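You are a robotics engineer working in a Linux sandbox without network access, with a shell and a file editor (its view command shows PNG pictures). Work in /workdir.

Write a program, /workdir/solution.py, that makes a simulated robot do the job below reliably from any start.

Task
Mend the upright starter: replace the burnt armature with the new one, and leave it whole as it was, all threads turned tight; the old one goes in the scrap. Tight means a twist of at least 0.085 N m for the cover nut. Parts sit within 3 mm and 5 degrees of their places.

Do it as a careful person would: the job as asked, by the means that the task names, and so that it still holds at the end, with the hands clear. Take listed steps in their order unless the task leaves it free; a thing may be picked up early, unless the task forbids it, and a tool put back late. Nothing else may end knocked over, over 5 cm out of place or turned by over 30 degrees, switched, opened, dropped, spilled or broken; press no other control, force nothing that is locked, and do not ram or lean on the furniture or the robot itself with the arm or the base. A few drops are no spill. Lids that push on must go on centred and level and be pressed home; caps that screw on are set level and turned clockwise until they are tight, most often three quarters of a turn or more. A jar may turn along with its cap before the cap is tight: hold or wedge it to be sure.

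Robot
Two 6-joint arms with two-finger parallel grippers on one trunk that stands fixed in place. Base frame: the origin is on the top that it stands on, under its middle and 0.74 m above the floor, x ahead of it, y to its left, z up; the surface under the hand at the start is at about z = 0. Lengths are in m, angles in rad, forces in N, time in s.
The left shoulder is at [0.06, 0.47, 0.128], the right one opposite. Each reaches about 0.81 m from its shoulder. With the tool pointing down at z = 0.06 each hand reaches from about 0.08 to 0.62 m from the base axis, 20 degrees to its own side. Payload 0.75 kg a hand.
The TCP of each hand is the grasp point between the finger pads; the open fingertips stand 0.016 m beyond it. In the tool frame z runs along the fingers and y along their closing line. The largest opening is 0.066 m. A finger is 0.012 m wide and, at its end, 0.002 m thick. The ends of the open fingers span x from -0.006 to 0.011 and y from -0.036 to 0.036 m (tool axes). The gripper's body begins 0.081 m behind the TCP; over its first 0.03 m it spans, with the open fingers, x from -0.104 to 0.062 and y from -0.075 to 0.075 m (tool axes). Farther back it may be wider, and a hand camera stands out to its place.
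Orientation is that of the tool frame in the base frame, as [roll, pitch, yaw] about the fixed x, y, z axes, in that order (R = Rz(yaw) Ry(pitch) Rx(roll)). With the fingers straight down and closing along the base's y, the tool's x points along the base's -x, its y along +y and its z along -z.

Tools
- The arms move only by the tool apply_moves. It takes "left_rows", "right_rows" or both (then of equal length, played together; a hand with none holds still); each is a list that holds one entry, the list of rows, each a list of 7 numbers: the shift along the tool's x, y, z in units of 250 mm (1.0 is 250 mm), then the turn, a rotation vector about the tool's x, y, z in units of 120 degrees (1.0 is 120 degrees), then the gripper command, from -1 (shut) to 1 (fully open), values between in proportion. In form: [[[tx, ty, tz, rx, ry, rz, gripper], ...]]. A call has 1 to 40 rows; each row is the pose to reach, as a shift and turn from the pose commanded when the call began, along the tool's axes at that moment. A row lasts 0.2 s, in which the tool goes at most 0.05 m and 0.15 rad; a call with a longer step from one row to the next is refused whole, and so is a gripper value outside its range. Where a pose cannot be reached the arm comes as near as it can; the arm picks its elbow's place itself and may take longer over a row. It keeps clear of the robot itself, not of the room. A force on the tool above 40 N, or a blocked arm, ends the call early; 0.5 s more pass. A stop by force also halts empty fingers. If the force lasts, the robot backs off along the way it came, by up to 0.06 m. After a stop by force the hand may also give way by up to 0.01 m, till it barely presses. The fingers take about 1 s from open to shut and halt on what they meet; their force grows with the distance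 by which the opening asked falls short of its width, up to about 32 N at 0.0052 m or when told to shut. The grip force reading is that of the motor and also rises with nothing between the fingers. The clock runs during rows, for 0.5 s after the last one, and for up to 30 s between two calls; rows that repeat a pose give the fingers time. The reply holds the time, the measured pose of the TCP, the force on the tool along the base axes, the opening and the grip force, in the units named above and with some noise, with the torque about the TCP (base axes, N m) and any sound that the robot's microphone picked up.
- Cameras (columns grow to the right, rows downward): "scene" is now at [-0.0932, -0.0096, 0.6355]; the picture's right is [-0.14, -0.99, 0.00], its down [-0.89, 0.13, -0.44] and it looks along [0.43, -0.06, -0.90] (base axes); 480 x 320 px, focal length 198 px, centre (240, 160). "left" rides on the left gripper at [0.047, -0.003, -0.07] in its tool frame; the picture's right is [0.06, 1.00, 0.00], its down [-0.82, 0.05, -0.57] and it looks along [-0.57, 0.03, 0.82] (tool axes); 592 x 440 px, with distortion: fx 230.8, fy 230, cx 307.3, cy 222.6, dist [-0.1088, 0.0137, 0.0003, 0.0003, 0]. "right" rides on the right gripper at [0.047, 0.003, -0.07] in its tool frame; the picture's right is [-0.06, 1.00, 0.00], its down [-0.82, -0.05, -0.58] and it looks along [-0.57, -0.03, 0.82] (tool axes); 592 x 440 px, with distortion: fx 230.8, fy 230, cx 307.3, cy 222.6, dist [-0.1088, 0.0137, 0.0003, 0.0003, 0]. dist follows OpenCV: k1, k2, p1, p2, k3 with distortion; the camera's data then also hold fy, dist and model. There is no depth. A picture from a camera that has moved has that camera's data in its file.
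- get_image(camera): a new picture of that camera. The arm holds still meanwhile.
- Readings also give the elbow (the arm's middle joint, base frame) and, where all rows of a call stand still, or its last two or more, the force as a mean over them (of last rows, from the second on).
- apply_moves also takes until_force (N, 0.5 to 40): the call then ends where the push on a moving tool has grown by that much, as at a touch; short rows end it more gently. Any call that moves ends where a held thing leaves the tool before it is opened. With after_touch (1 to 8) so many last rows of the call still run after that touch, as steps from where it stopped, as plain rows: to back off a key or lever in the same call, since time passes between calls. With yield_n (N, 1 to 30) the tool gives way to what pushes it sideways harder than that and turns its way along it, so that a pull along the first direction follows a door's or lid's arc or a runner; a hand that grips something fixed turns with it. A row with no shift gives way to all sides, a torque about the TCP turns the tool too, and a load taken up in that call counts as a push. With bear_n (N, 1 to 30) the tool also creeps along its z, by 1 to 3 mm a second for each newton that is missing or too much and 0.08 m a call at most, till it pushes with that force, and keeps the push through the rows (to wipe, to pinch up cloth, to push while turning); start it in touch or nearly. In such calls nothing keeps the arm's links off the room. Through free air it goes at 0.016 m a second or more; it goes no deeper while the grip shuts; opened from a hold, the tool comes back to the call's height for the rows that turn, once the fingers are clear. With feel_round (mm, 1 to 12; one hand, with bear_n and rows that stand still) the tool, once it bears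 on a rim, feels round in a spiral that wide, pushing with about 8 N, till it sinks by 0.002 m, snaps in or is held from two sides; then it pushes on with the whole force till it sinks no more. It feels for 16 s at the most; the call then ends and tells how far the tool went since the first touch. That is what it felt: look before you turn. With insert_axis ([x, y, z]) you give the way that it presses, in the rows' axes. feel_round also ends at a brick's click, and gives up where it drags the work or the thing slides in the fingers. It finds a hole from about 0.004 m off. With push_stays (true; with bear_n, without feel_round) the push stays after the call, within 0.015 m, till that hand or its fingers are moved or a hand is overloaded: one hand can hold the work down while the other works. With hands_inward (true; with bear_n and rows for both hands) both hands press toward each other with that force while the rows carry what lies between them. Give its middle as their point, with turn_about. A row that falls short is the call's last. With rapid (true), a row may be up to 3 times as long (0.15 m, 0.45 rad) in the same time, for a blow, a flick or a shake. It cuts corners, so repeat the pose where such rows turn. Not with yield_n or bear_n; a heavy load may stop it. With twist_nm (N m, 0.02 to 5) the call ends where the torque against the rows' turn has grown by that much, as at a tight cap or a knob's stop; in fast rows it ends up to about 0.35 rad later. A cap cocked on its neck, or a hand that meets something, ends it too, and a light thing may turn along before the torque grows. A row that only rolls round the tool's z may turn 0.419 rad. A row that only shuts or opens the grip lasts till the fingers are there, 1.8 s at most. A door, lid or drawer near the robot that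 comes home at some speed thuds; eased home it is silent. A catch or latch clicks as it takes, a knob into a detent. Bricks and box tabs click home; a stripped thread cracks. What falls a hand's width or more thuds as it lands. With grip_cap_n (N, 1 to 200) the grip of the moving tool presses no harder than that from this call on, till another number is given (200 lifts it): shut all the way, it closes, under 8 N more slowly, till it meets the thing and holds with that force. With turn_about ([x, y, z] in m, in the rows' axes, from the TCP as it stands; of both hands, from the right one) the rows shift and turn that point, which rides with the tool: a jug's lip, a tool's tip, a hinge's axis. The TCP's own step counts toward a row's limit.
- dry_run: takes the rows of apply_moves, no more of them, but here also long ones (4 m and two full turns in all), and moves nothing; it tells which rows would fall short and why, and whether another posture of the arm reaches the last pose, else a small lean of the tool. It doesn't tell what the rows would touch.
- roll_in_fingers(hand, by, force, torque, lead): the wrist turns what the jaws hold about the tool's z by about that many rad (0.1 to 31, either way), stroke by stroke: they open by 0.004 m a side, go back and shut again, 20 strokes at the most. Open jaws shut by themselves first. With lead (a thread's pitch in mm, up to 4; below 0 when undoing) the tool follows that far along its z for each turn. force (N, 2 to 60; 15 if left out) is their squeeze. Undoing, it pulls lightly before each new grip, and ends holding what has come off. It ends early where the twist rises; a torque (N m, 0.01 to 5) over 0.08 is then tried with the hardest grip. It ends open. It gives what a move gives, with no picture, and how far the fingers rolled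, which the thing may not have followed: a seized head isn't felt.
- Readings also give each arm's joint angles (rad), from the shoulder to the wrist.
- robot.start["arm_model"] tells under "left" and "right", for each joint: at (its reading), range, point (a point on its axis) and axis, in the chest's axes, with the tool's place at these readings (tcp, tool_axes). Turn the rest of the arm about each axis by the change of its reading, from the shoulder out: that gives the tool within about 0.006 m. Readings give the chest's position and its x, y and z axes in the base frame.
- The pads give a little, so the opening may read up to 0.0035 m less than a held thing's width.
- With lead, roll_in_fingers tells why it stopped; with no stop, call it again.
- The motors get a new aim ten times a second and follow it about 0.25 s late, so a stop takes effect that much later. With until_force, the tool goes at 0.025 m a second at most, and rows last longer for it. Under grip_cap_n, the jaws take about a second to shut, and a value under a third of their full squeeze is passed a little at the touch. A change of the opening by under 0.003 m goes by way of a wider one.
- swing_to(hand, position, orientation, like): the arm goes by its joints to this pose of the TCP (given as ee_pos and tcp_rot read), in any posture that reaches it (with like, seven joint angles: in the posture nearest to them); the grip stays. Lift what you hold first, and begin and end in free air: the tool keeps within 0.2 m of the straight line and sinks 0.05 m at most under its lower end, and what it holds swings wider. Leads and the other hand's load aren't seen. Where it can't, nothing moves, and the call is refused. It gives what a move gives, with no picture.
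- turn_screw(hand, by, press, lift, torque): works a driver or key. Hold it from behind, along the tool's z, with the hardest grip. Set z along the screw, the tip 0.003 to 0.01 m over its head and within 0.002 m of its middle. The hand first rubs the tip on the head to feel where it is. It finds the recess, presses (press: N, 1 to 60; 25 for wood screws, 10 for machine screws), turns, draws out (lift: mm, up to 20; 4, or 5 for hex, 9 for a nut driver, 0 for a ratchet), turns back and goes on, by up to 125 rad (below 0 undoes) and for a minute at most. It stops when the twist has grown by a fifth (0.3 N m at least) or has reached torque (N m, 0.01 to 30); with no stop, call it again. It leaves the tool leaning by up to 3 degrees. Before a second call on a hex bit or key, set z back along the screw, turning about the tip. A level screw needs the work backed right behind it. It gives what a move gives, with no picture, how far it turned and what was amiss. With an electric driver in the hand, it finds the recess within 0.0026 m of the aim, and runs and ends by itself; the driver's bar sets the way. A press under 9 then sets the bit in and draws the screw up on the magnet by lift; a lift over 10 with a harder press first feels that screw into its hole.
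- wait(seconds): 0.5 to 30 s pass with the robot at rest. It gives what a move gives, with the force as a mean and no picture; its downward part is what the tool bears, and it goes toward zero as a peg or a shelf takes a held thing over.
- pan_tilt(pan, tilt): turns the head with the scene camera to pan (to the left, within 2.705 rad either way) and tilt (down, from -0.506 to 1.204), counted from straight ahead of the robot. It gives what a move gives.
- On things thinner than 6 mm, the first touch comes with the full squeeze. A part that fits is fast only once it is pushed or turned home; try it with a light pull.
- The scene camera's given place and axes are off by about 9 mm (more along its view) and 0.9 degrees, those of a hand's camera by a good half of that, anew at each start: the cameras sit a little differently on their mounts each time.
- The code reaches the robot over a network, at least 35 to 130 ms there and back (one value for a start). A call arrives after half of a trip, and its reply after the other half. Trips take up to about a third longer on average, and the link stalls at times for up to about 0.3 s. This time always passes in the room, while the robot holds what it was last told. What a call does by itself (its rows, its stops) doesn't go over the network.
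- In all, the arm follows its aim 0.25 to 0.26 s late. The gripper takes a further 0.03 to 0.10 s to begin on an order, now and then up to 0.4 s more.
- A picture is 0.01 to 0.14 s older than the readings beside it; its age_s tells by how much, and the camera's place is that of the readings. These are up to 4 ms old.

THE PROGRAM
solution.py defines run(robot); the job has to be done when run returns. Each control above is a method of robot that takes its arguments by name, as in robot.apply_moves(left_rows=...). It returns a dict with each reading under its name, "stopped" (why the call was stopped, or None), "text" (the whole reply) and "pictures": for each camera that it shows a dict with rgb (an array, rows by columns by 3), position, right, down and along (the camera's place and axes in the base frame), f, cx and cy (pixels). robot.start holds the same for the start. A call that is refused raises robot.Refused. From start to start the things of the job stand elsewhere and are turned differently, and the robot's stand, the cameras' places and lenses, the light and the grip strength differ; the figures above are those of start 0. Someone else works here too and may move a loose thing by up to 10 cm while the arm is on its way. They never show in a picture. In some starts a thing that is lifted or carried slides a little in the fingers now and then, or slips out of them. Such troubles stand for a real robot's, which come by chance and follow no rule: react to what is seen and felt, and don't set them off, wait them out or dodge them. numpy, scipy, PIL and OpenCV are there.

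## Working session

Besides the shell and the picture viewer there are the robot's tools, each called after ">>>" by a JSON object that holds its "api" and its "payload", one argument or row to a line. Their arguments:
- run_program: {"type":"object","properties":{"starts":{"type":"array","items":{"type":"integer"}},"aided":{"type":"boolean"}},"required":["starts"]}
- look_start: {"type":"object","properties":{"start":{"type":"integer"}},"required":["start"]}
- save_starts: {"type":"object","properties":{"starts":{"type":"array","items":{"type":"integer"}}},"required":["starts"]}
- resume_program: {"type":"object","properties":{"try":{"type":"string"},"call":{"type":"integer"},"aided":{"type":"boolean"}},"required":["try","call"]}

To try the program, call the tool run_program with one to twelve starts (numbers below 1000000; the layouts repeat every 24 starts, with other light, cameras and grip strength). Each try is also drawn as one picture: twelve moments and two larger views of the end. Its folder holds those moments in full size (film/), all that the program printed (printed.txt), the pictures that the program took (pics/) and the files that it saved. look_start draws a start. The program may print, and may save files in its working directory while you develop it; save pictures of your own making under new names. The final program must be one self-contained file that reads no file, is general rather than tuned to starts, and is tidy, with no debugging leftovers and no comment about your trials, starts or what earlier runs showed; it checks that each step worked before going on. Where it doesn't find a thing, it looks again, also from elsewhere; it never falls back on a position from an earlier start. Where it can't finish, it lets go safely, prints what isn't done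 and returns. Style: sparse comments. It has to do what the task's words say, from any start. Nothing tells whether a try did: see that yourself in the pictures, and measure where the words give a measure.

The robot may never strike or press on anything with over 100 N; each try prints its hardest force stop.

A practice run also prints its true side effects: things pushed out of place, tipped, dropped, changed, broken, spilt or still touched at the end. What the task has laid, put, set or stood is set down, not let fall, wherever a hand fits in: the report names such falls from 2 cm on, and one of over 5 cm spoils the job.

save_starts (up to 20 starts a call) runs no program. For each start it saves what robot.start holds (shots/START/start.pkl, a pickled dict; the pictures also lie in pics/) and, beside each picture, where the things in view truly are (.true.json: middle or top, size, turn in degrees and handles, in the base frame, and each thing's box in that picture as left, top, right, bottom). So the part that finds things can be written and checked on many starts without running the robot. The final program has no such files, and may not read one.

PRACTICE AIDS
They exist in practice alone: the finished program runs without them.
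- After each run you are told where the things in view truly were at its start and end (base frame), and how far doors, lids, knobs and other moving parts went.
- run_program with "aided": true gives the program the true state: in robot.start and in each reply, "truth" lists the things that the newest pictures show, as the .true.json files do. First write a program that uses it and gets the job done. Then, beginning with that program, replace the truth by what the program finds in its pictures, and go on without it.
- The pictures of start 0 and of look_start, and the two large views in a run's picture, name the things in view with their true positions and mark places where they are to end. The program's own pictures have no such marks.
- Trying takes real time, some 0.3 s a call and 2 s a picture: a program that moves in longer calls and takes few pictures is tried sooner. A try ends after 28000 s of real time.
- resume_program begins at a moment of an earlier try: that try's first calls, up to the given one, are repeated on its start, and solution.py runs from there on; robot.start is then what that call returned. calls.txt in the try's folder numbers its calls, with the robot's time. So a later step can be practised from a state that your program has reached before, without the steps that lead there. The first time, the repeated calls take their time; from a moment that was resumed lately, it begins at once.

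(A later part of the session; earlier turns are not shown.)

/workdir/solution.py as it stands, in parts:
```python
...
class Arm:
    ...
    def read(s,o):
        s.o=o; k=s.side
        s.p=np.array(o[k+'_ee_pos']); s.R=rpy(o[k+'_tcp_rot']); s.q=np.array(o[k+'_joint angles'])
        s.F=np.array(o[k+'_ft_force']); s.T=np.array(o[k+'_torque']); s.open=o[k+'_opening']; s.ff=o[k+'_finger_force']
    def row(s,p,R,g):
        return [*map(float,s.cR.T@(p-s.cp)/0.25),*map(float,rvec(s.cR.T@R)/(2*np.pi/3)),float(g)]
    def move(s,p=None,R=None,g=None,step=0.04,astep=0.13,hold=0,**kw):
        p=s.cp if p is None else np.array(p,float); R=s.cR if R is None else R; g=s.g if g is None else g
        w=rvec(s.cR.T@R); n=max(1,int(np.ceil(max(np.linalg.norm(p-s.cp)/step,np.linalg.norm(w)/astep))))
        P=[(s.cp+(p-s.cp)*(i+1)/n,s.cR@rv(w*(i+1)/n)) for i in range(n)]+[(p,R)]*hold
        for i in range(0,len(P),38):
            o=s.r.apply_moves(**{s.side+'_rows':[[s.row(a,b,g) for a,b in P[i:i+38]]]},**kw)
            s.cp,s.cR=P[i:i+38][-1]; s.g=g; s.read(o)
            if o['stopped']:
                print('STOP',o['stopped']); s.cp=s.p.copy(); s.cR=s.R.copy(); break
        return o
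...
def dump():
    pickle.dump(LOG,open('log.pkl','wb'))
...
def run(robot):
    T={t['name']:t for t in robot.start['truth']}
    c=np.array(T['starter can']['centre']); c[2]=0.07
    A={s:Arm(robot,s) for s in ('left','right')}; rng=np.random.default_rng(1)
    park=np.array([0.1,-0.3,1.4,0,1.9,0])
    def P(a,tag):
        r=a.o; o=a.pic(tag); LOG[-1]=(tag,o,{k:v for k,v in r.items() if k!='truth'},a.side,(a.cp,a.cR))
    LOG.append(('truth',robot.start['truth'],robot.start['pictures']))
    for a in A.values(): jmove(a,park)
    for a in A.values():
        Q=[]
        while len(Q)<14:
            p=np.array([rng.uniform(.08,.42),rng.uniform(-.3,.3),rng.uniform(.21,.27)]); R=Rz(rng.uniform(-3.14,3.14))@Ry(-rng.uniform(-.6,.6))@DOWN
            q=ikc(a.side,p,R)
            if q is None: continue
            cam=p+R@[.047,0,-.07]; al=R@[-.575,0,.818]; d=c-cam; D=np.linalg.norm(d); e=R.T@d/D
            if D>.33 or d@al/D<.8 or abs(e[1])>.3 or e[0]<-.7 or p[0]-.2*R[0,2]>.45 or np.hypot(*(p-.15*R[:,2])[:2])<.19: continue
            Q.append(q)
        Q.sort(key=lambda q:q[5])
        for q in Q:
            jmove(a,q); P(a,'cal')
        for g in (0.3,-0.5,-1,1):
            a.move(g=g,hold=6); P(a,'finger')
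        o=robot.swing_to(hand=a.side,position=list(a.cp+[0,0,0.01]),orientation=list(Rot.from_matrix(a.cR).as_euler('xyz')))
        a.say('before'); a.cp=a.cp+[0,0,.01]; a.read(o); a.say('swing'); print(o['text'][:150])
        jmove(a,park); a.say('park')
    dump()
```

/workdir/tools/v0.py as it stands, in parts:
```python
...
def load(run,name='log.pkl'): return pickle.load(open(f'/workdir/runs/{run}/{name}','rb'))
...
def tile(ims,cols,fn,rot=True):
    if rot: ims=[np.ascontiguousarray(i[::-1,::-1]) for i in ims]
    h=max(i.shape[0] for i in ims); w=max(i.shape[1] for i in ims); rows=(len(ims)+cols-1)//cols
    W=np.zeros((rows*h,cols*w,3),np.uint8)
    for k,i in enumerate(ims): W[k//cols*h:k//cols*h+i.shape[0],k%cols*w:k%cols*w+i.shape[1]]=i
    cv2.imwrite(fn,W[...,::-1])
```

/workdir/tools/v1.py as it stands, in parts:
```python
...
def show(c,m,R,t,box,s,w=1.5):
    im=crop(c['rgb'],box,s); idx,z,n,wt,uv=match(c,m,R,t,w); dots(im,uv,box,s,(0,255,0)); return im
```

View /workdir/tmp/p.png

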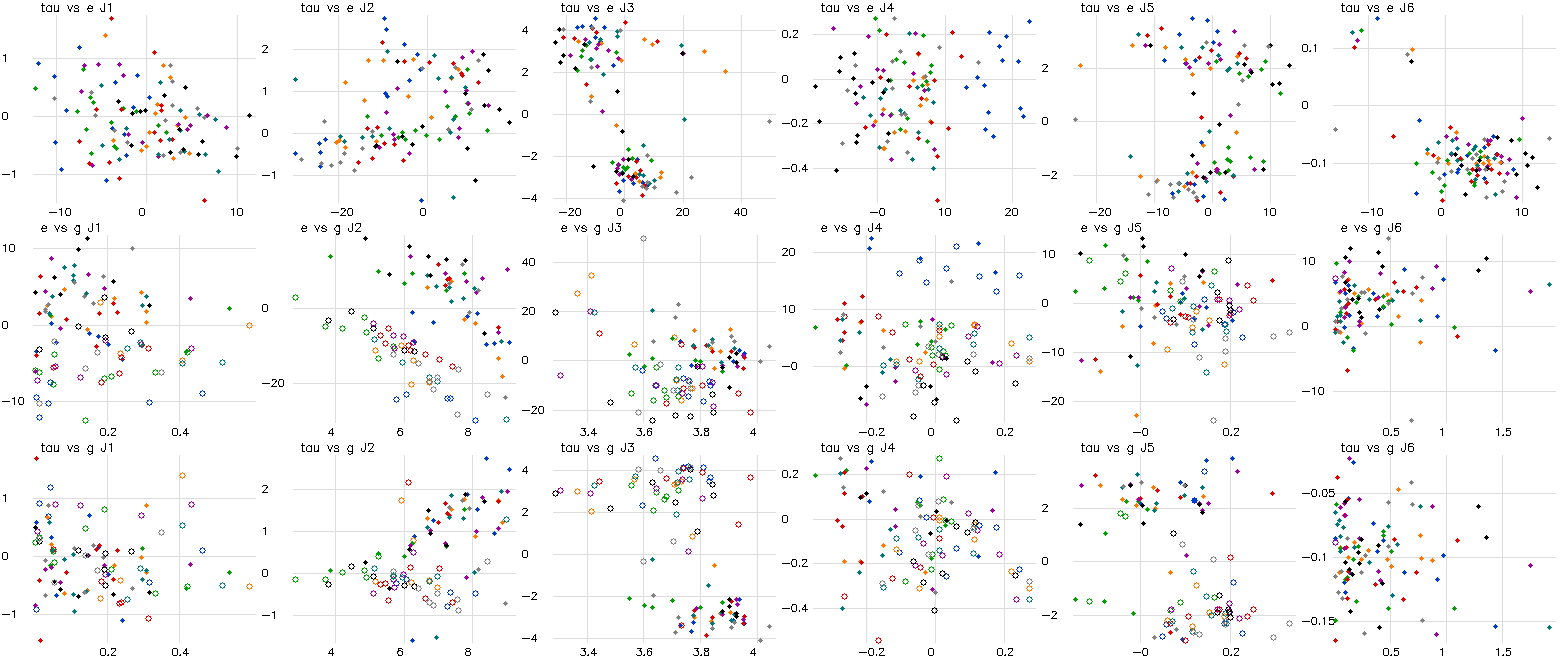

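```bash
mkdir -p /workdir/src; cd /workdir/src; cat > a_base.py <<'E'
"""Replace the burnt armature of the upright starter.

Poses are 4x4 matrices in the base frame; shapes are drawn in millimetres.
"""
import cv2
import numpy as np
from scipy.linalg import block_diag
from scipy.spatial.transform import Rotation

MM = 0.001
DEG = np.pi / 180
X, Y, Z = np.eye(3)
DOWN = np.diag([-1.0, 1.0, -1.0])


class Trouble(Exception):
    """A step did not work."""


# ---------------------------------------------------------------- geometry

def rot(v):
    return cv2.Rodrigues(np.array(v, float))[0]


def rotvec(R):
    return Rotation.from_matrix(R).as_rotvec()


def pose(t=(0, 0, 0), R=np.eye(3)):
    T = np.eye(4)
    T[:3, :3], T[:3, 3] = R, t
    return T


def inv(T):
    return pose(-T[:3, :3].T @ T[:3, 3], T[:3, :3].T)


def apply(T, points):
    return np.asarray(points) @ T[:3, :3].T + T[:3, 3]


def nudge(T, d):
    """T shifted by d[:3] and turned about its origin by d[3:], in the outer frame."""
    return pose(T[:3, 3] + d[:3], rot(d[3:]) @ T[:3, :3])


def gap(A, B):
    """The nudge that takes A to B."""
    return np.r_[B[:3, 3] - A[:3, 3], rotvec(B[:3, :3] @ A[:3, :3].T)]


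def raised(T, height):
    return pose(height * Z) @ T


def spin(angle):
    return pose(R=rot(angle * Z))


def heading(v):
    return np.arctan2(v[1], v[0])


def wrap(angle, period=2 * np.pi):
    return (angle + period / 2) % period - period / 2


def norm(v):
    return np.linalg.norm(v, axis=-1)


def root(covariance):
    values, vectors = np.linalg.eigh(covariance)
    return vectors * np.sqrt(np.maximum(values, 1e-14))


def spread(shift, turn):
    """Covariance of a nudge from its standard deviations."""
    return np.diag(np.r_[np.ones(3) * shift, np.ones(3) * turn] ** 2)


def turned(covariance, R):
    B = block_diag(R, R)
    return B @ covariance @ B.T


E
cat > b_shape.py <<'E'
# ---------------------------------------------------------------- shapes

class Shape:
    """Convex solids that hide things, edges to be matched and patches of colour."""

    def __init__(self, *parts):
        self.solids, self.edges, self.sides, self.patches = [], [], [], []
        for shape, T in parts:
            R, t = T[:3, :3], T[:3, 3]
            self.solids += [(N @ R.T, d + N @ R.T @ t) for N, d in shape.solids]
            self.edges += [(apply(T, P), D @ R.T) for P, D in shape.edges]
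            self.sides += [(apply(T, P), R @ axis, r) for P, axis, r in shape.sides]
            self.patches += [(apply(T, P), colour, w) for P, colour, w in shape.patches]

    def ring(self, r, z, x=0, y=0):
        n = int(12 + 1.8 * r)
        a = (np.arange(n) + 0.5) * 2 * np.pi / n
        radial = np.c_[np.cos(a), np.sin(a), 0 * a]
        self.edges.append(((r * radial + [x, y, z]) * MM, np.cross(Z, radial)))

    def line(self, a, b, pitch=6):
        a, b = np.array(a, float), np.array(b, float)
        n = max(2, int(norm(b - a) / pitch))
        t = np.arange(1, n + 1)[:, None] / (n + 1)
        self.edges.append(((a + t * (b - a)) * MM, np.tile((b - a) / norm(b - a), (n, 1))))

    def cylinder(self, r, z0, z1, x=0, y=0, r1=None, edges="bts", pitch=4):
        """edges: which of the bottom rim, top rim and sides show."""
        r1 = r if r1 is None else r1
        a = np.arange(20) * np.pi / 10
        N = np.c_[np.cos(a), np.sin(a), np.full(20, (r - r1) / (z1 - z0))]
        d = np.r_[N @ [x, y, z0] + 0.985 * r - 0.15, z1 - 0.2, -z0 - 0.2]
        self.solids.append((np.vstack([N, Z, -Z]), d * MM))
        if "b" in edges:
            self.ring(r, z0, x, y)
        if "t" in edges:
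            self.ring(r1, z1, x, y)
        if "s" in edges:
            z = np.linspace(z0, z1, max(2, int((z1 - z0) / pitch)) + 2)[1:-1]
            self.sides.append((np.c_[0 * z + x, 0 * z + y, z] * MM, Z, r * MM))

    def prism(self, corners, z0, z1, edges="bts", pitch=6):
        corners = np.array(corners, float)
        following = np.roll(corners, -1, 0)
        N = np.cross(np.c_[following - corners, np.zeros(len(corners))], Z)
        N /= norm(N)[:, None]
        d = np.r_[(N[:, :2] * corners).sum(1), z1, -z0] - 0.2
        self.solids.append((np.vstack([N, Z, -Z]), d * MM))
        for a, b in zip(corners, following):
            for key, ends in (("b", ([*a, z0], [*b, z0])), ("t", ([*a, z1], [*b, z1])),
                              ("s", ([*a, z0], [*a, z1]))):
                if key in edges:
                    self.line(*ends, pitch)

    def box(self, xs, ys, z0, z1, **options):
        (x0, x1), (y0, y1) = sorted(xs), sorted(ys)
        self.prism([(x0, y0), (x1, y0), (x1, y1), (x0, y1)], z0, z1, **options)

    def patch(self, colour, points, weight=1.0):
        self.patches.append((np.array(points, float).reshape(-1, 3) * MM, colour, weight))

    def outline(self, eye):
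        """Points on all edges, with their directions, for an eye at this place."""
        edges = list(self.edges)
        for P, axis, r in self.sides:
            out = eye - P[0]
            out = out - axis * (out @ axis)
            cos = min(r / norm(out), 1)
            out /= norm(out)
            for sign in (-1, 1):
                radial = cos * out + sign * np.sqrt(1 - cos * cos) * np.cross(axis, out)
                edges.append((P + r * radial, np.tile(axis, (len(P), 1))))
        return np.vstack([e[0] for e in edges]), np.vstack([e[1] for e in edges])

    def hides(self, eye, points):
        hidden = np.zeros(len(points), bool)
        rays = points - eye
        for N, d in self.solids:
            rate = rays @ N.T
            t = (d - N @ eye) / np.where(abs(rate) < 1e-12, 1e-12, rate)
            hidden |= np.where(rate < 0, t, 0).max(1) < np.where(rate >= 0, t, 1).min(1).clip(max=1)
        return hidden


def lattice(xs, ys, zs):
    return np.stack(np.meshgrid(xs, ys, zs), -1).reshape(-1, 3)


def circle(r, z, n=12, x=0):
    a = np.arange(n) * 2 * np.pi / n
    return np.c_[x + r * np.cos(a), r * np.sin(a), np.full(n, z)]


STUD_X, STUD_TOP = 35, 157
PLATE_Z, COVER_Z, NUT_Z, ARMATURE_Z = 114, 117, 145, 32


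def housing_shape():
    s = Shape()
    s.box((-75, 75), (-58, 58), 0, 10.5, edges="bt")
    s.cylinder(26, 35, 57.5, edges="bs")
    s.cylinder(26, 57.5, PLATE_Z)
    for k in (-1, 1):
        s.cylinder(2.4, 56, STUD_TOP, x=k * STUD_X, edges="s", pitch=5)
        s.box((-9.7, 9.7), (k * 20, k * 50), 34, 44)
        s.box((-11.3, 11.3), (k * 29, k * 52), 10.5, 34)
        s.box((k * 20, k * 41.6), (-6.4, 6.4), 46, 56)
    grid = lattice(np.arange(-98, 99, 7), np.arange(-80.5, 81, 7), 10.6)
    inside = (abs(grid[:, 0]) < 75) & (abs(grid[:, 1]) < 58)
    s.patch("blue", grid[inside], 0.3)
    s.patch("blue", grid[~inside], -0.3)
    return s


def plate_shape():
    s = Shape()
    s.cylinder(26, 0, 3, edges="bt")
    for k in (-1, 1):
        s.cylinder(6.8, 0, 3, x=k * STUD_X, edges="bt")
        s.box((k * 24, k * 31), (-4.9, 4.9), 0, 3, edges="t")
    return s


def cover_shape():
    s = Shape()
    s.cylinder(26, 0, 26)
    s.cylinder(26, 26, 28, r1=24, edges="t")
    s.cylinder(9, 28, 32.5)
    s.cylinder(9, 32.5, 34, r1=7.5, edges="t")
    for k in (-1, 1):
        s.cylinder(7, 20, 28, x=k * STUD_X)
        s.box((k * 24, k * 31), (-5.5, 5.5), 20, 28, edges="bt")
    return s


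def nut_shape(flats=True):
    s = Shape()
    s.cylinder(7, 0, 1.3, edges="b")
    if flats:
        s.prism(circle(6.9, 0, 6)[:, :2], 1.3, 14, edges="ts", pitch=1.7)
    else:
        s.cylinder(6.4, 1.3, 14, edges="")
    s.ring(2.7, 14)
    s.patch("brass", circle(4.6, 14), 1.5)
    return s


def finger_shape(opening):
    s = Shape()
    for k in (-1, 1):
        def at(x, y, z):
            return x, k * (y + opening / 2 / MM), z
        s.line(at(-3.4, 0.45, 11), at(-22.8, 5.9, -42), 3.5)
        s.line(at(7, 0, 16.65), at(-1.5, -0.15, 16.35), 1.5)
        s.line(at(9.4, 1.4, 13.8), at(14.4, 11.8, -10.6), 2.5)
    return s


HOUSING, PLATE, COVER = housing_shape(), plate_shape(), cover_shape()
NUT, ROUND_NUT = nut_shape(), nut_shape(flats=False)


E
cat > c_view.py <<'E'
# ---------------------------------------------------------------- pictures

class Picture:
    def __init__(self, data):
        self.rgb = np.ascontiguousarray(data["rgb"])
        self.size = np.array(self.rgb.shape[1::-1])
        self.f = np.array([data["f"], data.get("fy", data["f"])])
        self.centre = np.array([data["cx"], data["cy"]])
        self.dist = np.array(data.get("dist", np.zeros(5)), float)
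        u, _, v = np.linalg.svd(np.array([data["right"], data["down"], data["along"]]).T)
        self.camera = pose(data["position"], u @ v)
        r, g, b = self.rgb.astype(np.float32).transpose(2, 0, 1)
        self.tones = cv2.GaussianBlur(np.dstack([0.3 * r + 0.59 * g + 0.11 * b, b - r, g - (r + b) / 2]), (0, 0), 0.6)
        self.blocked = np.zeros(self.rgb.shape[:2], np.uint8)
        self.blockers = Shape()
        self.maps = {}

    def project(self, P):
        depth = np.maximum(P[..., 2], 1e-3)
        x, y = (P[..., 0] / depth).clip(-2.5, 2.5), (P[..., 1] / depth).clip(-2.5, 2.5)
        k1, k2, p1, p2, k3 = self.dist
        r = x * x + y * y
        d = 1 + r * (k1 + r * (k2 + r * k3))
        return np.stack([x * d + 2 * p1 * x * y + p2 * (r + 2 * x * x),
                         y * d + p1 * (r + 2 * y * y) + 2 * p2 * x * y], -1) * self.f + self.centre

    def block_fingers(self, mount, opening):
        hull = np.array([(-3, -0.6, 17.5), (10, -0.6, 17.5), (-3, 3, 17.5), (10, 3, 17.5), (-25, 5.5, -45),
                         (-25, 25, -45), (15.5, 13.5, -12), (21, 26, -45), (21, 5.5, -45)]) * MM
        for k in (-1, 1):
            ends = apply(inv(mount), (hull + opening / 2 * Y) * [1, k, 1])
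            cv2.fillConvexPoly(self.blocked, cv2.convexHull(self.project(ends).astype(np.int32)), 1)
        self.blocked = cv2.dilate(self.blocked, np.ones((7, 7), np.uint8))

    def shows(self, P):
        uv = self.project(P)
        u, v = uv.clip(0, self.size - 1).round().astype(int).T
        inside = ((uv > 4) & (uv < self.size - 5)).all(1) & (P[:, 2] > 0.02)
        return inside & (self.blocked[v, u] == 0) & ~self.blockers.hides(np.zeros(3), P)

    def contour(self, shape, T):
        """Visible edge points of a shape at T (camera frame), their pixels and normals."""
        eye = inv(T)[:3, 3]
        P, D = shape.outline(eye)
        Q = apply(T, P)
        uv = self.project(Q)
        along = self.project(apply(T, P + 1e-4 * D)) - uv
        length = norm(along)
        ok = self.shows(Q) & (length * Q[:, 2] > 0.25e-4 * self.f[0])
        ok[ok] = ~shape.hides(eye, P[ok])
        return Q[ok], uv[ok], along[ok, ::-1] * [1, -1] / length[ok, None]

    def slopes(self, P, origin, normals):
        """Pixels along the normals per unit of nudge about origin."""
        uv = self.project(P)
        g = np.stack([((self.project(P + 1e-5 * e) - uv) * normals).sum(1) for e in (X, Y, Z)], 1) / 1e-5
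        return np.c_[g, np.cross(P - origin, g)]

    def ridges(self, uv, normals, reach):
        """Offsets and strengths of the edges that cross each normal."""
        s = np.arange(-reach - 1, reach + 1.01, 0.5)
        profile = 0
        for k in (-1, 0, 1):
            at = (uv + k * normals[:, ::-1] * [-1, 1])[:, None] + s[:, None] * normals[:, None]
            profile = profile + cv2.remap(self.tones, at.astype(np.float32), None, cv2.INTER_CUBIC,
                                          borderMode=cv2.BORDER_REPLICATE) / 3
        m = norm(profile[:, 2:] - profile[:, :-2])
        a, b, c = m[:, :-2], m[:, 1:-1], m[:, 2:]
        peak = (b >= c) & (b > a)
        offset = s[2:-2] + 0.25 * (a - c) / np.minimum(a - 2 * b + c, -1e-6) * peak
        return offset, peak * ((b - 2.5) / 10).clip(0, 2) ** 0.7

    def colour(self, name):
        """How far each pixel is of this colour, from -1 to 1."""
        if name not in self.maps:
            r, g, b = np.log(cv2.GaussianBlur(self.rgb, (0, 0), 0.8).astype(np.float32) + 8).transpose(2, 0, 1)
            value = {"blue": b - r - 0.1,
                     "brass": np.minimum(g - b - 0.62, 0.55 - (r - g)),
                     "red": r - g - 0.55,
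                     "grey": 0.25 - abs(r - b - 0.1)}[name]
            self.maps[name] = (5 * value).clip(-1, 1) * (1 - self.blocked)
        return self.maps[name]

    def edge_maps(self):
        """Edge strength for eight directions of the normal."""
        if "edges" not in self.maps:
            gx, gy = (cv2.Sobel(self.tones, cv2.CV_32F, *d, scale=1 / 8) for d in ((1, 0), (0, 1)))
            m = np.stack([norm(gx * np.cos(a) + gy * np.sin(a)) for a in np.arange(8, dtype=np.float32) * np.pi / 8])
            whole = np.sqrt(m[0] ** 2 + m[4] ** 2) + 1e-3
            self.maps["edges"] = ((m / whole) ** 6 - 0.25) * whole / (whole + 6) * (1 - self.blocked)
        return self.maps["edges"]


def seek(picture, shape, T, covariance, tries=300):
    """Coarse search for a shape near T (camera frame), by edges and colours."""
    L = root(covariance)
    rng = np.random.default_rng(0)
    mean, scatter = np.zeros(6), np.eye(6)
    for _ in range(14):
        here = nudge(T, L @ mean)
        P, _, normals = picture.contour(shape, here)
        if len(P) < 6:
            break
        reach = np.sqrt(np.mean(norm(picture.slopes(P, here[:3, 3], normals) @ L @ root(scatter)) ** 2))
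        bins = np.round(heading(normals.T) * 8 / np.pi).astype(int) % 8
        terms = [(P[bins == k], picture.edge_maps()[k], 2.0) for k in set(bins)]
        for Q, colour, weight in shape.patches:
            hidden = shape.hides(inv(here)[:3, 3], Q)
            terms.append((apply(here, Q[~hidden]), picture.colour(colour), weight))
        ys = mean + rng.standard_normal((tries, 6)) @ root(scatter).T
        ds = ys @ L.T
        Rs = Rotation.from_rotvec(ds[:, 3:]).as_matrix()
        score = -0.5 * (ys ** 2).sum(1)
        for Q, image, weight in terms:
            if len(Q):
                local = apply(inv(here), Q) @ T[:3, :3].T
                uv = picture.project(local @ Rs.transpose(0, 2, 1) + (T[:3, 3] + ds[:, :3])[:, None])
                soft = cv2.GaussianBlur(image, (0, 0), float(np.clip(0.3 * reach, 0.6, 6)))
                score += weight * cv2.remap(soft, uv.astype(np.float32), None, cv2.INTER_LINEAR).sum(1)
        best = ys[np.argsort(-score)[:tries // 10]]
        mean, scatter = best.mean(0), 1.3 * np.cov(best.T) + 0.15 * scatter
        if reach < 1:
            break
    return nudge(T, L @ mean)


def refine(picture, shape, T, covariance, start=None, widths=(2.5, 1.8, 1.2, 0.8, 0.6)):
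    """Fit a shape's edges. Gives pose, covariance and the share of edge points matched."""
    L = root(covariance)
    y = np.zeros(6) if start is None else np.linalg.solve(L, gap(T, start))
    H, share = np.eye(6), 0.0
    for width in widths:
        here = nudge(T, L @ y)
        P, uv, normals = picture.contour(shape, here)
        if len(P) < 6:
            return T, covariance, 0.0
        J = picture.slopes(P, here[:3, 3], normals) @ L
        offset, strength = picture.ridges(uv, normals, np.ceil(2.5 * width + 1))
        y0 = y
        for _ in range(4):
            miss = offset - (J @ (y - y0))[:, None]
            p = strength * np.exp(-0.5 * (miss / width) ** 2)
            total = p.sum(1) + 0.25
            weight = p.sum(1) / total / max(width, 0.9) ** 2
            H = np.eye(6) + J.T @ (weight[:, None] * J)
            y = y + np.linalg.solve(H, J.T @ ((p * miss).sum(1) / total / max(width, 0.9) ** 2) - y)
        share = np.mean(((abs(miss) < 0.9) & (strength > 0.3)).any(1))
    return nudge(T, L @ y), L @ np.linalg.inv(H) @ L.T, share


E
cat > d_arm.py <<'E'
# ---------------------------------------------------------------- arms

LOW = np.array([-3.054, -1.815, 0.45, -3.054, 0.2, -3.054]) + 0.04
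HIGH = np.array([3.054, 1.221, 3.106, 3.054, 2.199, 3.054]) - 0.04
UPPER, FORE, HAND = np.array([0.05955, 0, 0.3]), 0.3, 0.19974
OPEN, TIP = 0.066, 0.016
PARK = np.array([0.1, -0.3, 1.4, 0, 1.9, 0])
MOUNTS = {"left": pose((0.04725, -0.0028, -0.0701), rot(np.array([-28.10, -26.46, 83.65]) * DEG)),
          "right": pose((0.04725, 0.00285, -0.0701), rot(np.array([-26.87, -28.54, 90.21]) * DEG))}

# What the readings don't tell of an arm, as standard deviations: joint zeros, camera mount,
# shoulder's place, bending under its weight, and what is left at the present posture.
ERRORS = np.r_[[0.9 * DEG] * 3, [3 * DEG] * 3, [5 * MM] * 3, [0.6 * DEG] * 3, [3 * MM] * 3,
               0.0004, 0.005, [0.4 * MM] * 3, [0.1 * DEG] * 3]
ZEROS, MOUNT, SHOULDER, BENDING, LOCAL = slice(0, 6), slice(6, 12), slice(12, 15), slice(15, 17), slice(17, 23)


class Belief:
    """Kalman filter over the starter's place and the errors of both arms."""

    def __init__(self):
        self.x = np.zeros(3 + 2 * len(ERRORS))
        self.P = np.diag(np.r_[1, 1, 1, ERRORS, ERRORS] ** 2)

    def starter(self):
        return pose((self.x[0], self.x[1], 0), rot(self.x[2] * Z))

    def place_starter(self, T, shift, turn):
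        self.x[:3] = T[0, 3], T[1, 3], heading(T[:3, 0])
        self.P[:3], self.P[:, :3] = 0, 0
        self.P[:3, :3] = np.diag([shift, shift, turn]) ** 2

    def linearise(self, predict, states):
        T = predict()
        H = np.zeros((6, len(self.x)))
        for i in states:
            self.x[i] += 1e-5
            H[:, i] = gap(T, predict()) / 1e-5
            self.x[i] -= 1e-5
        return T, H

    def learn(self, H, prior, innovation, posterior):
        K = self.P @ H.T @ np.linalg.inv(prior)
        self.x += K @ innovation
        self.P -= K @ (prior - posterior) @ K.T


class Arm:
    def __init__(self, job, side):
        self.job, self.side = job, side
        self.sign = -1 if side == "left" else 1
        self.shoulder = np.array([0.06, -0.47 * self.sign, 0.128])
        self.states = 3 + np.arange(len(ERRORS)) + len(ERRORS) * (side == "right")
        self.q = None
        self.read(job.robot.start)
        self.command = self.chain(self.q)[0]
        self.grip = OPEN
        self.held = None
        # Each joint stops short of its command by bias +- band, after the way it came.
        self.friction = np.array([np.zeros(6), [7, 10, 9, 2.5, 2, 6]]).T * 1e-3
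        self.doubt = np.tile(np.diag([4e-3, 2e-3]) ** 2, (6, 1, 1))

    def chain(self, q):
        """Nominal tool pose, Jacobian and the torques of the arm's weight."""
        s = self.sign
        R, p = np.eye(3), self.shoulder
        axes, points = [], []
        for angle, axis, link in zip(q, (s * Z, Y, Y, s * Z, Y, s * Z), (0 * Z, UPPER, FORE * Z, 0 * Z, 0 * Z, HAND * Z)):
            axes.append(R @ axis)
            points.append(p)
            R = R @ rot(angle * axis)
            p = p + R @ link
        axes, points = np.array(axes), np.array(points)
        weight = np.zeros(6)
        for mass, at, n in ((0.8, 0.2 * points[1] + 0.8 * points[2], 2), (0.75, 0.45 * points[2] + 0.55 * points[3], 3),
                            (0.85, points[3] + R @ [-0.005, 0, 0.075], 5)):
            lever = at - points[:n]
            weight[:n] += 9.81 * mass * (axes[:n, 1] * lever[:, 0] - axes[:n, 0] * lever[:, 1])
        return pose(p, R), np.vstack([np.cross(axes, p - points).T, axes.T]), weight

    def nominal_joints(self, T):
        d = T[:3, 3] - HAND * T[:3, 2] - self.shoulder
        upper, slant = norm(UPPER), np.arctan2(UPPER[0], UPPER[2])
        bend = np.arccos(np.clip((d @ d - upper ** 2 - FORE ** 2) / (2 * upper * FORE), -1, 1))
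        q2 = np.arctan2(norm(d[:2]), d[2]) - np.arctan2(FORE * np.sin(bend), upper + FORE * np.cos(bend)) - slant
        W = (rot(heading(d) * Z) @ rot((q2 + bend + slant) * Y)).T @ T[:3, :3]
        return np.array([self.sign * heading(d), q2, bend + slant, self.sign * heading(W[:, 2]),
                         np.arccos(W[2, 2].clip(-1, 1)), self.sign * np.arctan2(W[2, 1], -W[2, 0])])

    def tool(self, q=None):
        """Where the tool truly is at these readings."""
        q = self.q if q is None else q
        e = self.job.belief.x[self.states]
        bending = (e[BENDING] + [0.0004, 0.007]).repeat(3) * self.chain(q)[2]
        return nudge(pose(e[SHOULDER]) @ self.chain(q + e[ZEROS] + bending)[0], e[LOCAL])

    def mount(self):
        return nudge(MOUNTS[self.side], self.job.belief.x[self.states[MOUNT]])

    def joints(self, T):
        """The readings at which the tool is truly at T."""
        e = self.job.belief.x[self.states]
        q = self.nominal_joints(pose(-e[SHOULDER]) @ nudge(T, -e[LOCAL]))
        q = q - e[ZEROS] - (e[BENDING] + [0.0004, 0.007]).repeat(3) * self.chain(q)[2]
        return wrap(q)

    def reaches(self, *poses, margin=0.0):
        qs = np.array([self.joints(T) for T in poses])
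        return (qs > LOW + margin).all() and (qs < HIGH - margin).all() and (abs(np.diff(qs, axis=0)) < 2.5).all()

    def read(self, reply):
        get = lambda key: np.array(reply[f"{self.side}_{key}"], float)
        q = np.delete(get("joint angles"), 2)
        T, J, _ = self.chain(q)
        told = pose(get("ee_pos"), Rotation.from_euler("xyz", get("tcp_rot")).as_matrix())
        w = np.array([3, 3, 3, 1, 1, 1])
        A = w[:, None] * J
        q += np.linalg.solve(A.T @ A + np.eye(6), A.T @ (w * gap(T, told)))
        if self.q is not None:
            belief, local = self.job.belief, self.states[LOCAL]
            keep = np.exp(-norm((q - self.q) * [1, 1, 1, 1, 1, 0.3]) / 0.6)
            belief.x[local] *= keep
            belief.P[local] *= keep
            belief.P[:, local] *= keep
            belief.P[local, local] += (1 - keep ** 2) * ERRORS[LOCAL] ** 2
        self.q, self.opening, self.force = q, float(get("opening")), get("ft_force")

    def bias(self, q):
        return self.friction[:, 0] - np.array([0, 0.003, 0, 0, 0, 0]) * (self.chain(q)[2] - 5.5)

    def sync(self, q=None):
        """Give the arm an absolute command, which later rows count from."""
        q = self.q if q is None else q
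        q = q + self.bias(q)
        self.command = self.chain(q)[0]
        self.job.call("swing_to", hand=self.side, position=self.command[:3, 3].tolist(),
                      orientation=Rotation.from_matrix(self.command[:3, :3]).as_euler("xyz").tolist(),
                      like=np.insert(q, 2, 0).tolist())

    def send(self, commands, **options):
        """Play commanded joint angles, one to a row. Gives why it was stopped, if it was."""
        poses = []
        for q in commands:
            last, T = poses[-1] if poses else self.command, self.chain(q)[0]
            d = gap(last, T)
            n = int(max(norm(d[:3]) / 0.049, norm(d[3:]) / 0.147)) + 1
            poses += [nudge(last, d * (i + 1) / n) for i in range(n)]
        while poses:
            rows = []
            for T in poses[:40]:
                d = gap(np.eye(4), inv(self.command) @ T)
                if norm(d[3:]) > 2.05:
                    break
                rows.append([*(d[:3] / 0.25).tolist(), *(d[3:] / (120 * DEG)).tolist(), 2 * self.grip / OPEN - 1])
            reply = self.job.call("apply_moves", **{f"{self.side}_rows": [rows]}, **options)
            self.command, poses = poses[len(rows) - 1], poses[len(rows):]
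            if reply["stopped"]:
                self.sync()
                return reply["stopped"]

    def follow(self, path, free=True, relax=True, **options):
        """Take the joints along a path, leading each by its friction."""
        start, at = self.q, self.q.copy()
        way, run = np.zeros(6), np.zeros(6)
        commands = []
        for q in path:
            moving = abs(q - at) > 0.0005
            new = np.where(moving, np.sign(q - at), way)
            run = np.where(new == way, run, 0) + abs(q - at) * moving
            way, at = new, np.where(moving, q, at)
            commands.append(at + self.bias(at) + way * self.friction[:, 1])
        commands += [commands[-1]] * 2 + [at + self.bias(at)] * relax
        stopped = self.send(commands, **options)
        self.job.note(self, start, at, way, run, commands[-2], free)
        if free and not stopped:
            self.adapt(at - self.q, way, run, norm((at - start)[:5]))
        return stopped

    def adapt(self, short, way, run, distance):
        for j in np.flatnonzero(way):
            self.doubt[j] += np.diag([3e-3, 1e-3]) ** 2 * min(distance + 0.03, 1)
            h = np.array([1, way[j]])
            noise = 1e-3 + 2e-3 * min(run[j] / 0.2, 1)
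            gain = self.doubt[j] @ h / (h @ self.doubt[j] @ h + noise ** 2)
            self.friction[j] += gain * np.clip(short[j], -0.008, 0.008)
            self.friction[j, 1] = self.friction[j, 1].clip(0.0005, 0.025)
            self.doubt[j] -= np.outer(gain, h @ self.doubt[j])

    def line(self, A, B, step):
        d = gap(A, B)
        n = int(max(norm(d[:3]) / step, norm(d[3:]) / min(0.12, 10 * step))) + 1
        poses = [nudge(A, d * (i + 1) / n) for i in range(n)]
        if not self.reaches(A, *poses, margin=-0.03):
            raise Trouble(f"the {self.side} arm doesn't reach")
        return [self.joints(T) for T in poses]

    def glide(self, T, step=0.01, **options):
        """Move the tool along a straight line."""
        return self.follow(self.line(self.tool(), T, step), **options)

    def arc(self, a, b):
        """Joint angles from a to b, easing in and out."""
        poses = [self.chain(a + (b - a) * t)[0] for t in np.linspace(0, 1, 9)]
        steps = np.array([gap(A, B) for A, B in zip(poses, poses[1:])])
        n = int(8 * max(norm(steps[:, :3]).max() / 0.04, norm(steps[:, 3:]).max() / 0.125)) + 1
        t = np.cumsum([0.3, 0.7] + [1] * (n - 1) + [0.6, 0.25, 0.1])
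        return [a + (b - a) * k for k in t / t[-1]]

    def swing(self, q):
        return self.follow(self.arc(self.q, q))

    def settle(self, T, point=(0, 0, TIP), within=0.3 * MM, height=1 * MM):
        """Bring the tool to T, and this point of it within a fine tolerance."""
        goal = apply(T, point)
        for _ in range(8):
            now = self.tool()
            miss, twist = goal - apply(now, point), gap(now, T)[3:]
            if abs(miss[2]) > height or norm(miss[:2]) > 2.5 * MM or norm(twist) > 1.2 * DEG:
                self.follow([self.joints(T)])
            elif norm(miss[:2]) > within or abs(twist[2]) > 0.5 * DEG:
                J = self.chain(self.q)[1][:, 3:]
                A = np.vstack([(J[:3] + np.cross(J[3:].T, now[:3, :3] @ point).T)[:2], J[5] * 0.05])
                step = np.linalg.solve(A.T @ A + 1e-5 * np.eye(3), A.T @ np.r_[miss[:2], twist[2] * 0.05])
                self.follow([self.q + np.r_[0, 0, 0, step]])
            else:
                return True
        return False

    def fingers(self, opening, force=200):
        self.grip = float(opening)
        self.command_still(grip_cap_n=force)

    def command_still(self, rows=2, **options):
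        self.job.call("apply_moves", **{f"{self.side}_rows": [[[0] * 6 + [2 * self.grip / OPEN - 1]] * rows]}, **options)

    def look(self):
        picture = self.job.picture(self.side)
        picture.camera = self.tool() @ self.mount()
        picture.block_fingers(self.mount(), self.opening)
        return picture


E
cat > dev_job.py <<'E'
import pickle, time
np.set_printoptions(precision=2, suppress=True, linewidth=170)
LOG=[]
def dots(pic,items,name,box=None,s=2):
    im=cv2.resize(pic.rgb,None,fx=s,fy=s,interpolation=cv2.INTER_CUBIC)
    for k,(sh,T) in enumerate(items):
        for u,v in pic.contour(sh,T)[1]: cv2.circle(im,(int(((u+.5)*s-.5)*16),int(((v+.5)*s-.5)*16)),12,[(0,255,0),(255,0,255),(0,255,255),(255,255,0)][k%4],-1,cv2.LINE_AA,4)
    cv2.imwrite(name,im[::-1,::-1,::-1],[cv2.IMWRITE_JPEG_QUALITY,88])
class Job:
    def __init__(self, robot):
        self.robot=robot; self.belief=Belief(); self.arms=[Arm(self,s) for s in ('left','right')]; self.n=0; self.reply=robot.start
        self.on={}
    def call(self,name,**k):
        r=getattr(self.robot,name)(**k); self.n+=1; self.reply=r
        for a in self.arms: a.read(r)
        LOG.append(('call',self.n,name,k,{a:b for a,b in r.items() if a not in('pictures',)}))
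        if r['stopped']: print(self.n,'STOPPED',r['stopped'])
        return r
    def picture(self,cam):
        r=self.robot.get_image(camera=cam); self.n+=1; self.truth=r.get('truth')
        LOG.append(('pic',self.n,cam,{k:v for k,v in r['pictures'][cam].items() if k!='rgb'},r.get('truth'),self.belief.x.copy(),[(a.q.copy(),a.opening) for a in self.arms]))
        return Picture(r['pictures'][cam])
    def note(self,arm,start,at,way,run,cmd,free):
        LOG.append(('move',self.n,arm.side,start,at,way,run,cmd,arm.q.copy(),free,arm.friction.copy()))
    def shape(self):
        return Shape((HOUSING,np.eye(4)),*self.on.values())
    def sight(self,arm,pic=None,draw=False):
        pic=pic or arm.look(); b=self.belief; sh=self.shape()
        T,H=b.linearise(lambda:inv(arm.tool()@arm.mount())@b.starter(),[0,1,2,*arm.states])
        S=H@b.P@H.T+spread(.15*MM,.05*DEG)
        st=seek(pic,sh,T,S*2) if np.trace(S[:3,:3])>(2*MM)**2 else None
        F,C,share=refine(pic,sh,T,S,st); d=gap(T,F)
        m=d@np.linalg.solve(S,d)
        if share>.4: b.learn(H,S,d,C)
        pic.camera=arm.tool()@arm.mount()
        print(self.n,'sight',arm.side[0],'share %.2f m %.1f'%(share,m),d[:3]*1e3,d[3:]/DEG)
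        if draw: dots(pic,[(sh,F)],'s%03d.jpg'%self.n)
        return pic
    def own_fingers(self,arm,pic):
        b=self.belief; T,H=b.linearise(lambda:inv(arm.mount()),arm.states[MOUNT]); S=H@b.P@H.T+spread(.3*MM,.2*DEG)
        bl=pic.blocked; pic.blocked=0*bl; sh=finger_shape(arm.opening); pic.maps={}
        F,C,share=refine(pic,sh,T,S,seek(pic,sh,T,S*2)); d=gap(T,F)
        print(self.n,'fingers share %.2f m %.1f'%(share,d@np.linalg.solve(S,d)),d[:3]*1e3,d[3:]/DEG)
        dots(pic,[(sh,F)],'f%03d.jpg'%self.n); pic.blocked=bl; pic.maps={}
        if share>.5: b.learn(H,S,d,C)
    def say(self,arm,tag,T=None):
        r=self.reply; s=arm.side; now=arm.tool(); loc=inv(self.belief.starter())@now
        e='' if T is None else 'err %s %s'%(gap(T,now)[:3]*1e3,gap(T,now)[3:]/DEG)
        print(self.n,tag,'t',r['t'],'tip',apply(loc,[0,0,TIP])*1e3,e,'F',r[s+'_ft_force'],'T',r[s+'_torque'],'op',arm.opening,'ff',r[s+'_finger_force'],'q6 %.2f'%arm.q[5])
def hand(p,yaw,pitch=0): return pose(p,rot(yaw*Z)@rot(-pitch*Y)@DOWN)
def calibrate(job,arm):
    c=job.belief.starter()[:3,3]; az=heading(c-arm.shoulder); k=0
    for dy,pitch,roll,up in ((0,0.25,0,.1),(1.3,0,0.3,.07),(2.6,-.3,0,.06),(-.2,0,-.3,.05),(-1.3,.3,0,.06),(-2.6,0,0,.05)):
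        R=rot((az+dy)*Z)@rot(-pitch*Y)@rot(roll*X)@DOWN
        for lean in (0,.15,.3,.45,.6):
            R2=rot(-lean*np.cross(Z,[np.cos(az),np.sin(az),0]))@R
            T=pose(c+.157*Z-R2[:,2]*(up+.016),R2)
            if arm.reaches(T,margin=.05): break
        else: continue
        arm.swing(arm.joints(T)); pic=job.sight(arm,draw=k==0); k+=1
        if k==4: job.own_fingers(arm,pic)
    e=job.belief.x[arm.states]; sd=np.sqrt(np.diag(job.belief.P))[arm.states]
    print('zeros',e[ZEROS]/DEG,'mount',e[6:9]*1e3,sd[6:9]*1e3,e[9:12]/DEG,'base',e[SHOULDER]*1e3,'starter',job.belief.x[:3]*[1e3,1e3,1/DEG])
def setup(robot):
    job=Job(robot); t={t['name']:t for t in robot.start['truth']}['starter can']
    job.belief.place_starter(pose(t['centre'],rot(t['yaw']*DEG*Z)),2*MM,1*DEG)
    job.on={'plate':(PLATE,pose(PLATE_Z*MM*Z)),'cover':(COVER,pose(COVER_Z*MM*Z)),-1:(ROUND_NUT,pose(np.array([-STUD_X,0,NUT_Z])*MM)),1:(ROUND_NUT,pose(np.array([STUD_X,0,NUT_Z])*MM))}
    for a in job.arms: a.sync(); a.swing(PARK)
    return job
def run(robot):
    try: main(robot)
    finally: pickle.dump(LOG,open('log.pkl','wb'))
E
cat > e1.py <<'E'
def main(robot):
    job=setup(robot); A=job.arms[0]; calibrate(job,A)
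    S=job.belief.starter(); k=-1; nut=S@pose(np.array([k*STUD_X,0,NUT_Z])*MM); az=heading(nut[:3,3]-A.shoulder)
    A.fingers(.03)
    T=hand(nut[:3,3]+Z*(.014+.012+TIP),az); A.swing(A.joints(raised(T,.02))); A.glide(T); job.say(A,'above',T); A.settle(T); job.say(A,'settled',T)
    pic=job.sight(A,draw=True); job.own_fingers(A,pic)
    S=job.belief.starter(); nut=S@pose(np.array([k*STUD_X,0,NUT_Z])*MM); res=[]
    for a in np.arange(0,60,10)*DEG:
        F,C,sh=refine(pic,NUT,inv(pic.camera)@nut@spin(a),turned(spread([.3*MM]*3,[.1*DEG,.1*DEG,8*DEG]),pic.camera[:3,:3].T)); res.append((sh,heading((inv(nut)@pic.camera@F)[:3,0]),F))
    print([(round(a,2),round(b/DEG)) for a,b,c in res]); sh,a,F=max(res,key=lambda r:r[0]); dots(pic,[(NUT,F)],'nut.jpg',s=3)
    yaw=az+wrap(heading(nut[:3,0])+a-az,np.pi/3)
    T=hand(nut[:3,3]+Z*(.014+.004+TIP),yaw); A.glide(T); A.settle(T); job.say(A,'settled',T)
    T=hand(nut[:3,3]+Z*(.003+TIP),yaw); A.glide(T,step=.004); job.say(A,'down',T); A.settle(T); job.say(A,'settled',T); A.look()
    A.fingers(0); job.say(A,'shut',T); A.look()
    for i in range(3):
        r=job.call('roll_in_fingers',hand='left',by=-6.28,force=20,lead=-1.0); print(r['text'][:500]); job.say(A,'rolled',T); pic=A.look()
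        print([ (t['centre'],t['yaw']) for t in job.truth if t['name']=='cover nut'])
E
cat > mk.sh <<'E'
#!/bin/bash
cd /workdir/src; cat a_base.py b_shape.py c_view.py d_arm.py dev_job.py "$@" > ../solution.py; python -m py_compile ../solution.py
E
chmod +x mk.sh; ./mk.sh e1.py
cat > t0.py <<'E'
import sys,time; sys.path.insert(0,'/workdir')
from solution import *
L=pickle.load(open('/workdir/runs/005_start1/log.pkl','rb'))
class R: start=None
rb=R(); rb.start=dict(L[1][2]); rb.start['truth']=L[0][1]
job=Job(rb); t={t['name']:t for t in L[0][1]}['starter can']
job.belief.place_starter(pose(t['centre'],rot(t['yaw']*DEG*Z)),2*MM,1*DEG)
job.on={'plate':(PLATE,pose(PLATE_Z*MM*Z)),'cover':(COVER,pose(COVER_Z*MM*Z)),-1:(ROUND_NUT,pose(np.array([-STUD_X,0,NUT_Z])*MM)),1:(ROUND_NUT,pose(np.array([STUD_X,0,NUT_Z])*MM))}
for k,(tag,o,r,side,cmd) in enumerate(L[1:]):
    for a in job.arms: a.read(r)
    A=job.arms[side=='right']; job.picture=lambda cam:Picture(o['pictures'][cam]); job.n=k; t0=time.time()
    pic=job.sight(A,draw=k in(0,18))
    if tag=='finger': job.own_fingers(A,pic)
    if k<3: print(time.time()-t0, gap(A.tool(),A.tool(A.joints(A.tool())))*1e3)
for arm in job.arms:
    e=job.belief.x[arm.states]; print('zeros',e[ZEROS]/DEG,'mount',e[6:9]*1e3,e[9:12]/DEG,'base',e[SHOULDER]*1e3)
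E
cd /workdir/tmp; python ../src/t0.py
```

```text
0 sight l share 0.79 m 0.8 [-11.08   1.74   7.41] [-1.07 -1.65  0.6 ]
1.0717806816101074 [-0.   -0.02  0.   -0.08  0.02 -0.02]
1 sight l share 0.83 m 1.3 [-0.09  0.68  0.75] [-0.12 -0.1   0.09]
0.3719346523284912 [-0.   -0.02  0.   -0.07  0.01 -0.02]
2 sight l share 0.81 m 1.9 [-0.04  1.34  0.95] [-0.16  0.11 -0.16]
0.4289226531982422 [-0.   -0.01  0.   -0.04 -0.   -0.02]
3 sight l share 0.78 m 1.3 [ 0.41 -0.56 -0.06] [ 0.06 -0.06  0.08]
4 sight l share 0.83 m 1.5 [ 0.26  0.14 -0.39] [ 0.09 -0.08 -0.  ]
5 sight l share 0.83 m 1.4 [-0.25 -0.83 -0.51] [ 0.23  0.13 -0.07]
6 sight l share 0.77 m 6.9 [1.15 1.37 0.03] [-0.07  0.16  0.24]
7 sight l share 0.79 m 3.6 [-0.72 -0.69 -0.33] [0.09 0.05 0.  ]
8 sight l share 0.77 m 4.3 [0.29 0.15 0.55] [-0.23 -0.09 -0.05]
9 sight l share 0.78 m 5.7 [ 0.04 -0.42  0.44] [-0.1   0.02  0.15]
10 sight l share 0.76 m 1.8 [-0.34 -0.13  0.35] [-0.1  -0.02  0.01]
11 sight l share 0.81 m 5.9 [-0.99 -0.71 -1.05] [ 0.06 -0.09 -0.12]
12 sight l share 0.79 m 1.3 [-0.11  0.3  -0.32] [-0.01  0.04 -0.02]
13 sight l share 0.90 m 0.7 [ 0.22 -0.28 -0.23] [0.05 0.01 0.03]
14 sight l share 0.91 m 1.3 [-0.24  0.15  0.01] [ 0.01 -0.01 -0.  ]
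14 fingers share 0.95 m 0.3 [-0.07  0.13 -0.25] [ 0.01 -0.04 -0.07]
15 sight l share 0.90 m 0.3 [-0.06 -0.01 -0.04] [-0.01  0.02 -0.02]
15 fingers share 1.00 m 0.3 [-0.05 -0.13  0.19] [ 0.02 -0.06 -0.03]
16 sight l share 0.88 m 1.4 [0.17 0.12 0.07] [-0.   -0.03 -0.  ]
16 fingers share 0.71 m 1.0 [-0.02  0.22  0.08] [-0.03  0.04 -0.2 ]
17 sight l share 0.91 m 2.8 [ 0.28 -0.12 -0.11] [-0.   -0.01 -0.  ]
17 fingers share 1.00 m 0.3 [-0.02  0.06  0.19] [ 0.02 -0.06  0.  ]
18 sight r share 0.74 m 3.9 [-8.36  3.17 -4.12] [-1.34 -1.9  -0.4 ]
19 sight r share 0.77 m 9.9 [-0.12 -4.95  0.57] [-0.03 -0.2   0.46]
20 sight r share 0.72 m 3.3 [ 2.2  -3.21  0.5 ] [-0.22  0.17  0.35]
21 sight r share 0.78 m 16.8 [ 1.61 -4.09  0.24] [ 0.31 -0.02  0.12]
22 sight r share 0.69 m 3.4 [ 0.02  0.61 -0.07] [-0.06  0.12  0.08]
23 sight r share 0.70 m 4.9 [-0.66  0.69  0.13] [-0.08  0.06  0.01]
24 sight r share 0.76 m 14.6 [ 0.43 -2.05  0.38] [ 0.11 -0.05 -0.05]
25 sight r share 0.77 m 1.4 [-0.41  0.25  0.12] [-0.02  0.01  0.04]
26 sight r share 0.72 m 13.4 [-0.48  1.76  0.06] [-0.    0.13  0.14]
27 sight r share 0.70 m 5.5 [-0.14  1.65  0.92] [-0.22 -0.03 -0.06]
28 sight r share 0.72 m 4.9 [-0.62  1.21  0.73] [-0.09 -0.01  0.04]
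29 sight r share 0.78 m 4.0 [ 0.88  0.61 -0.25] [-0.01  0.1   0.06]
30 sight r share 0.72 m 7.9 [-0.55 -0.3  -0.15] [ 0.33 -0.15 -0.05]
31 sight r share 0.73 m 5.8 [-0.11 -0.03 -0.96] [ 0.12 -0.07 -0.01]
32 sight r share 0.75 m 3.3 [-0.05  0.37 -0.28] [-0.01 -0.01 -0.04]
32 fingers share 1.00 m 1.8 [-0.12  0.55 -0.16] [ 0.    0.12 -0.04]
33 sight r share 0.78 m 1.8 [ 0.24  0.08 -0.16] [-0.02 -0.   -0.02]
33 fingers share 1.00 m 0.9 [-0.07  0.18  0.16] [0.04 0.13 0.02]
34 sight r share 0.84 m 0.7 [ 0.09 -0.13 -0.15] [-0.    0.02  0.01]
34 fingers share 0.66 m 9.9 [-0.88  0.01 -0.01] [-0.02  0.03  0.4 ]
35 sight r share 0.73 m 0.9 [ 0.03 -0.   -0.08] [ 0.03 -0.03 -0.05]
35 fingers share 0.97 m 2.7 [0.09 0.23 0.52] [ 0.    0.07 -0.02]
zeros [-0.01 -0.3  -0.29  0.2  -0.41  1.34] mount [-1.06  1.46 -1.16] [-0.53  0.02  0.03] base [-1.    0.03 -0.49]
zeros [ 0.43  0.19 -0.01 -1.56 -0.46 -0.21] mount [-8.67  2.44  6.17] [-0.23  0.66 -0.01] base [-1.25  0.68  1.42]
```

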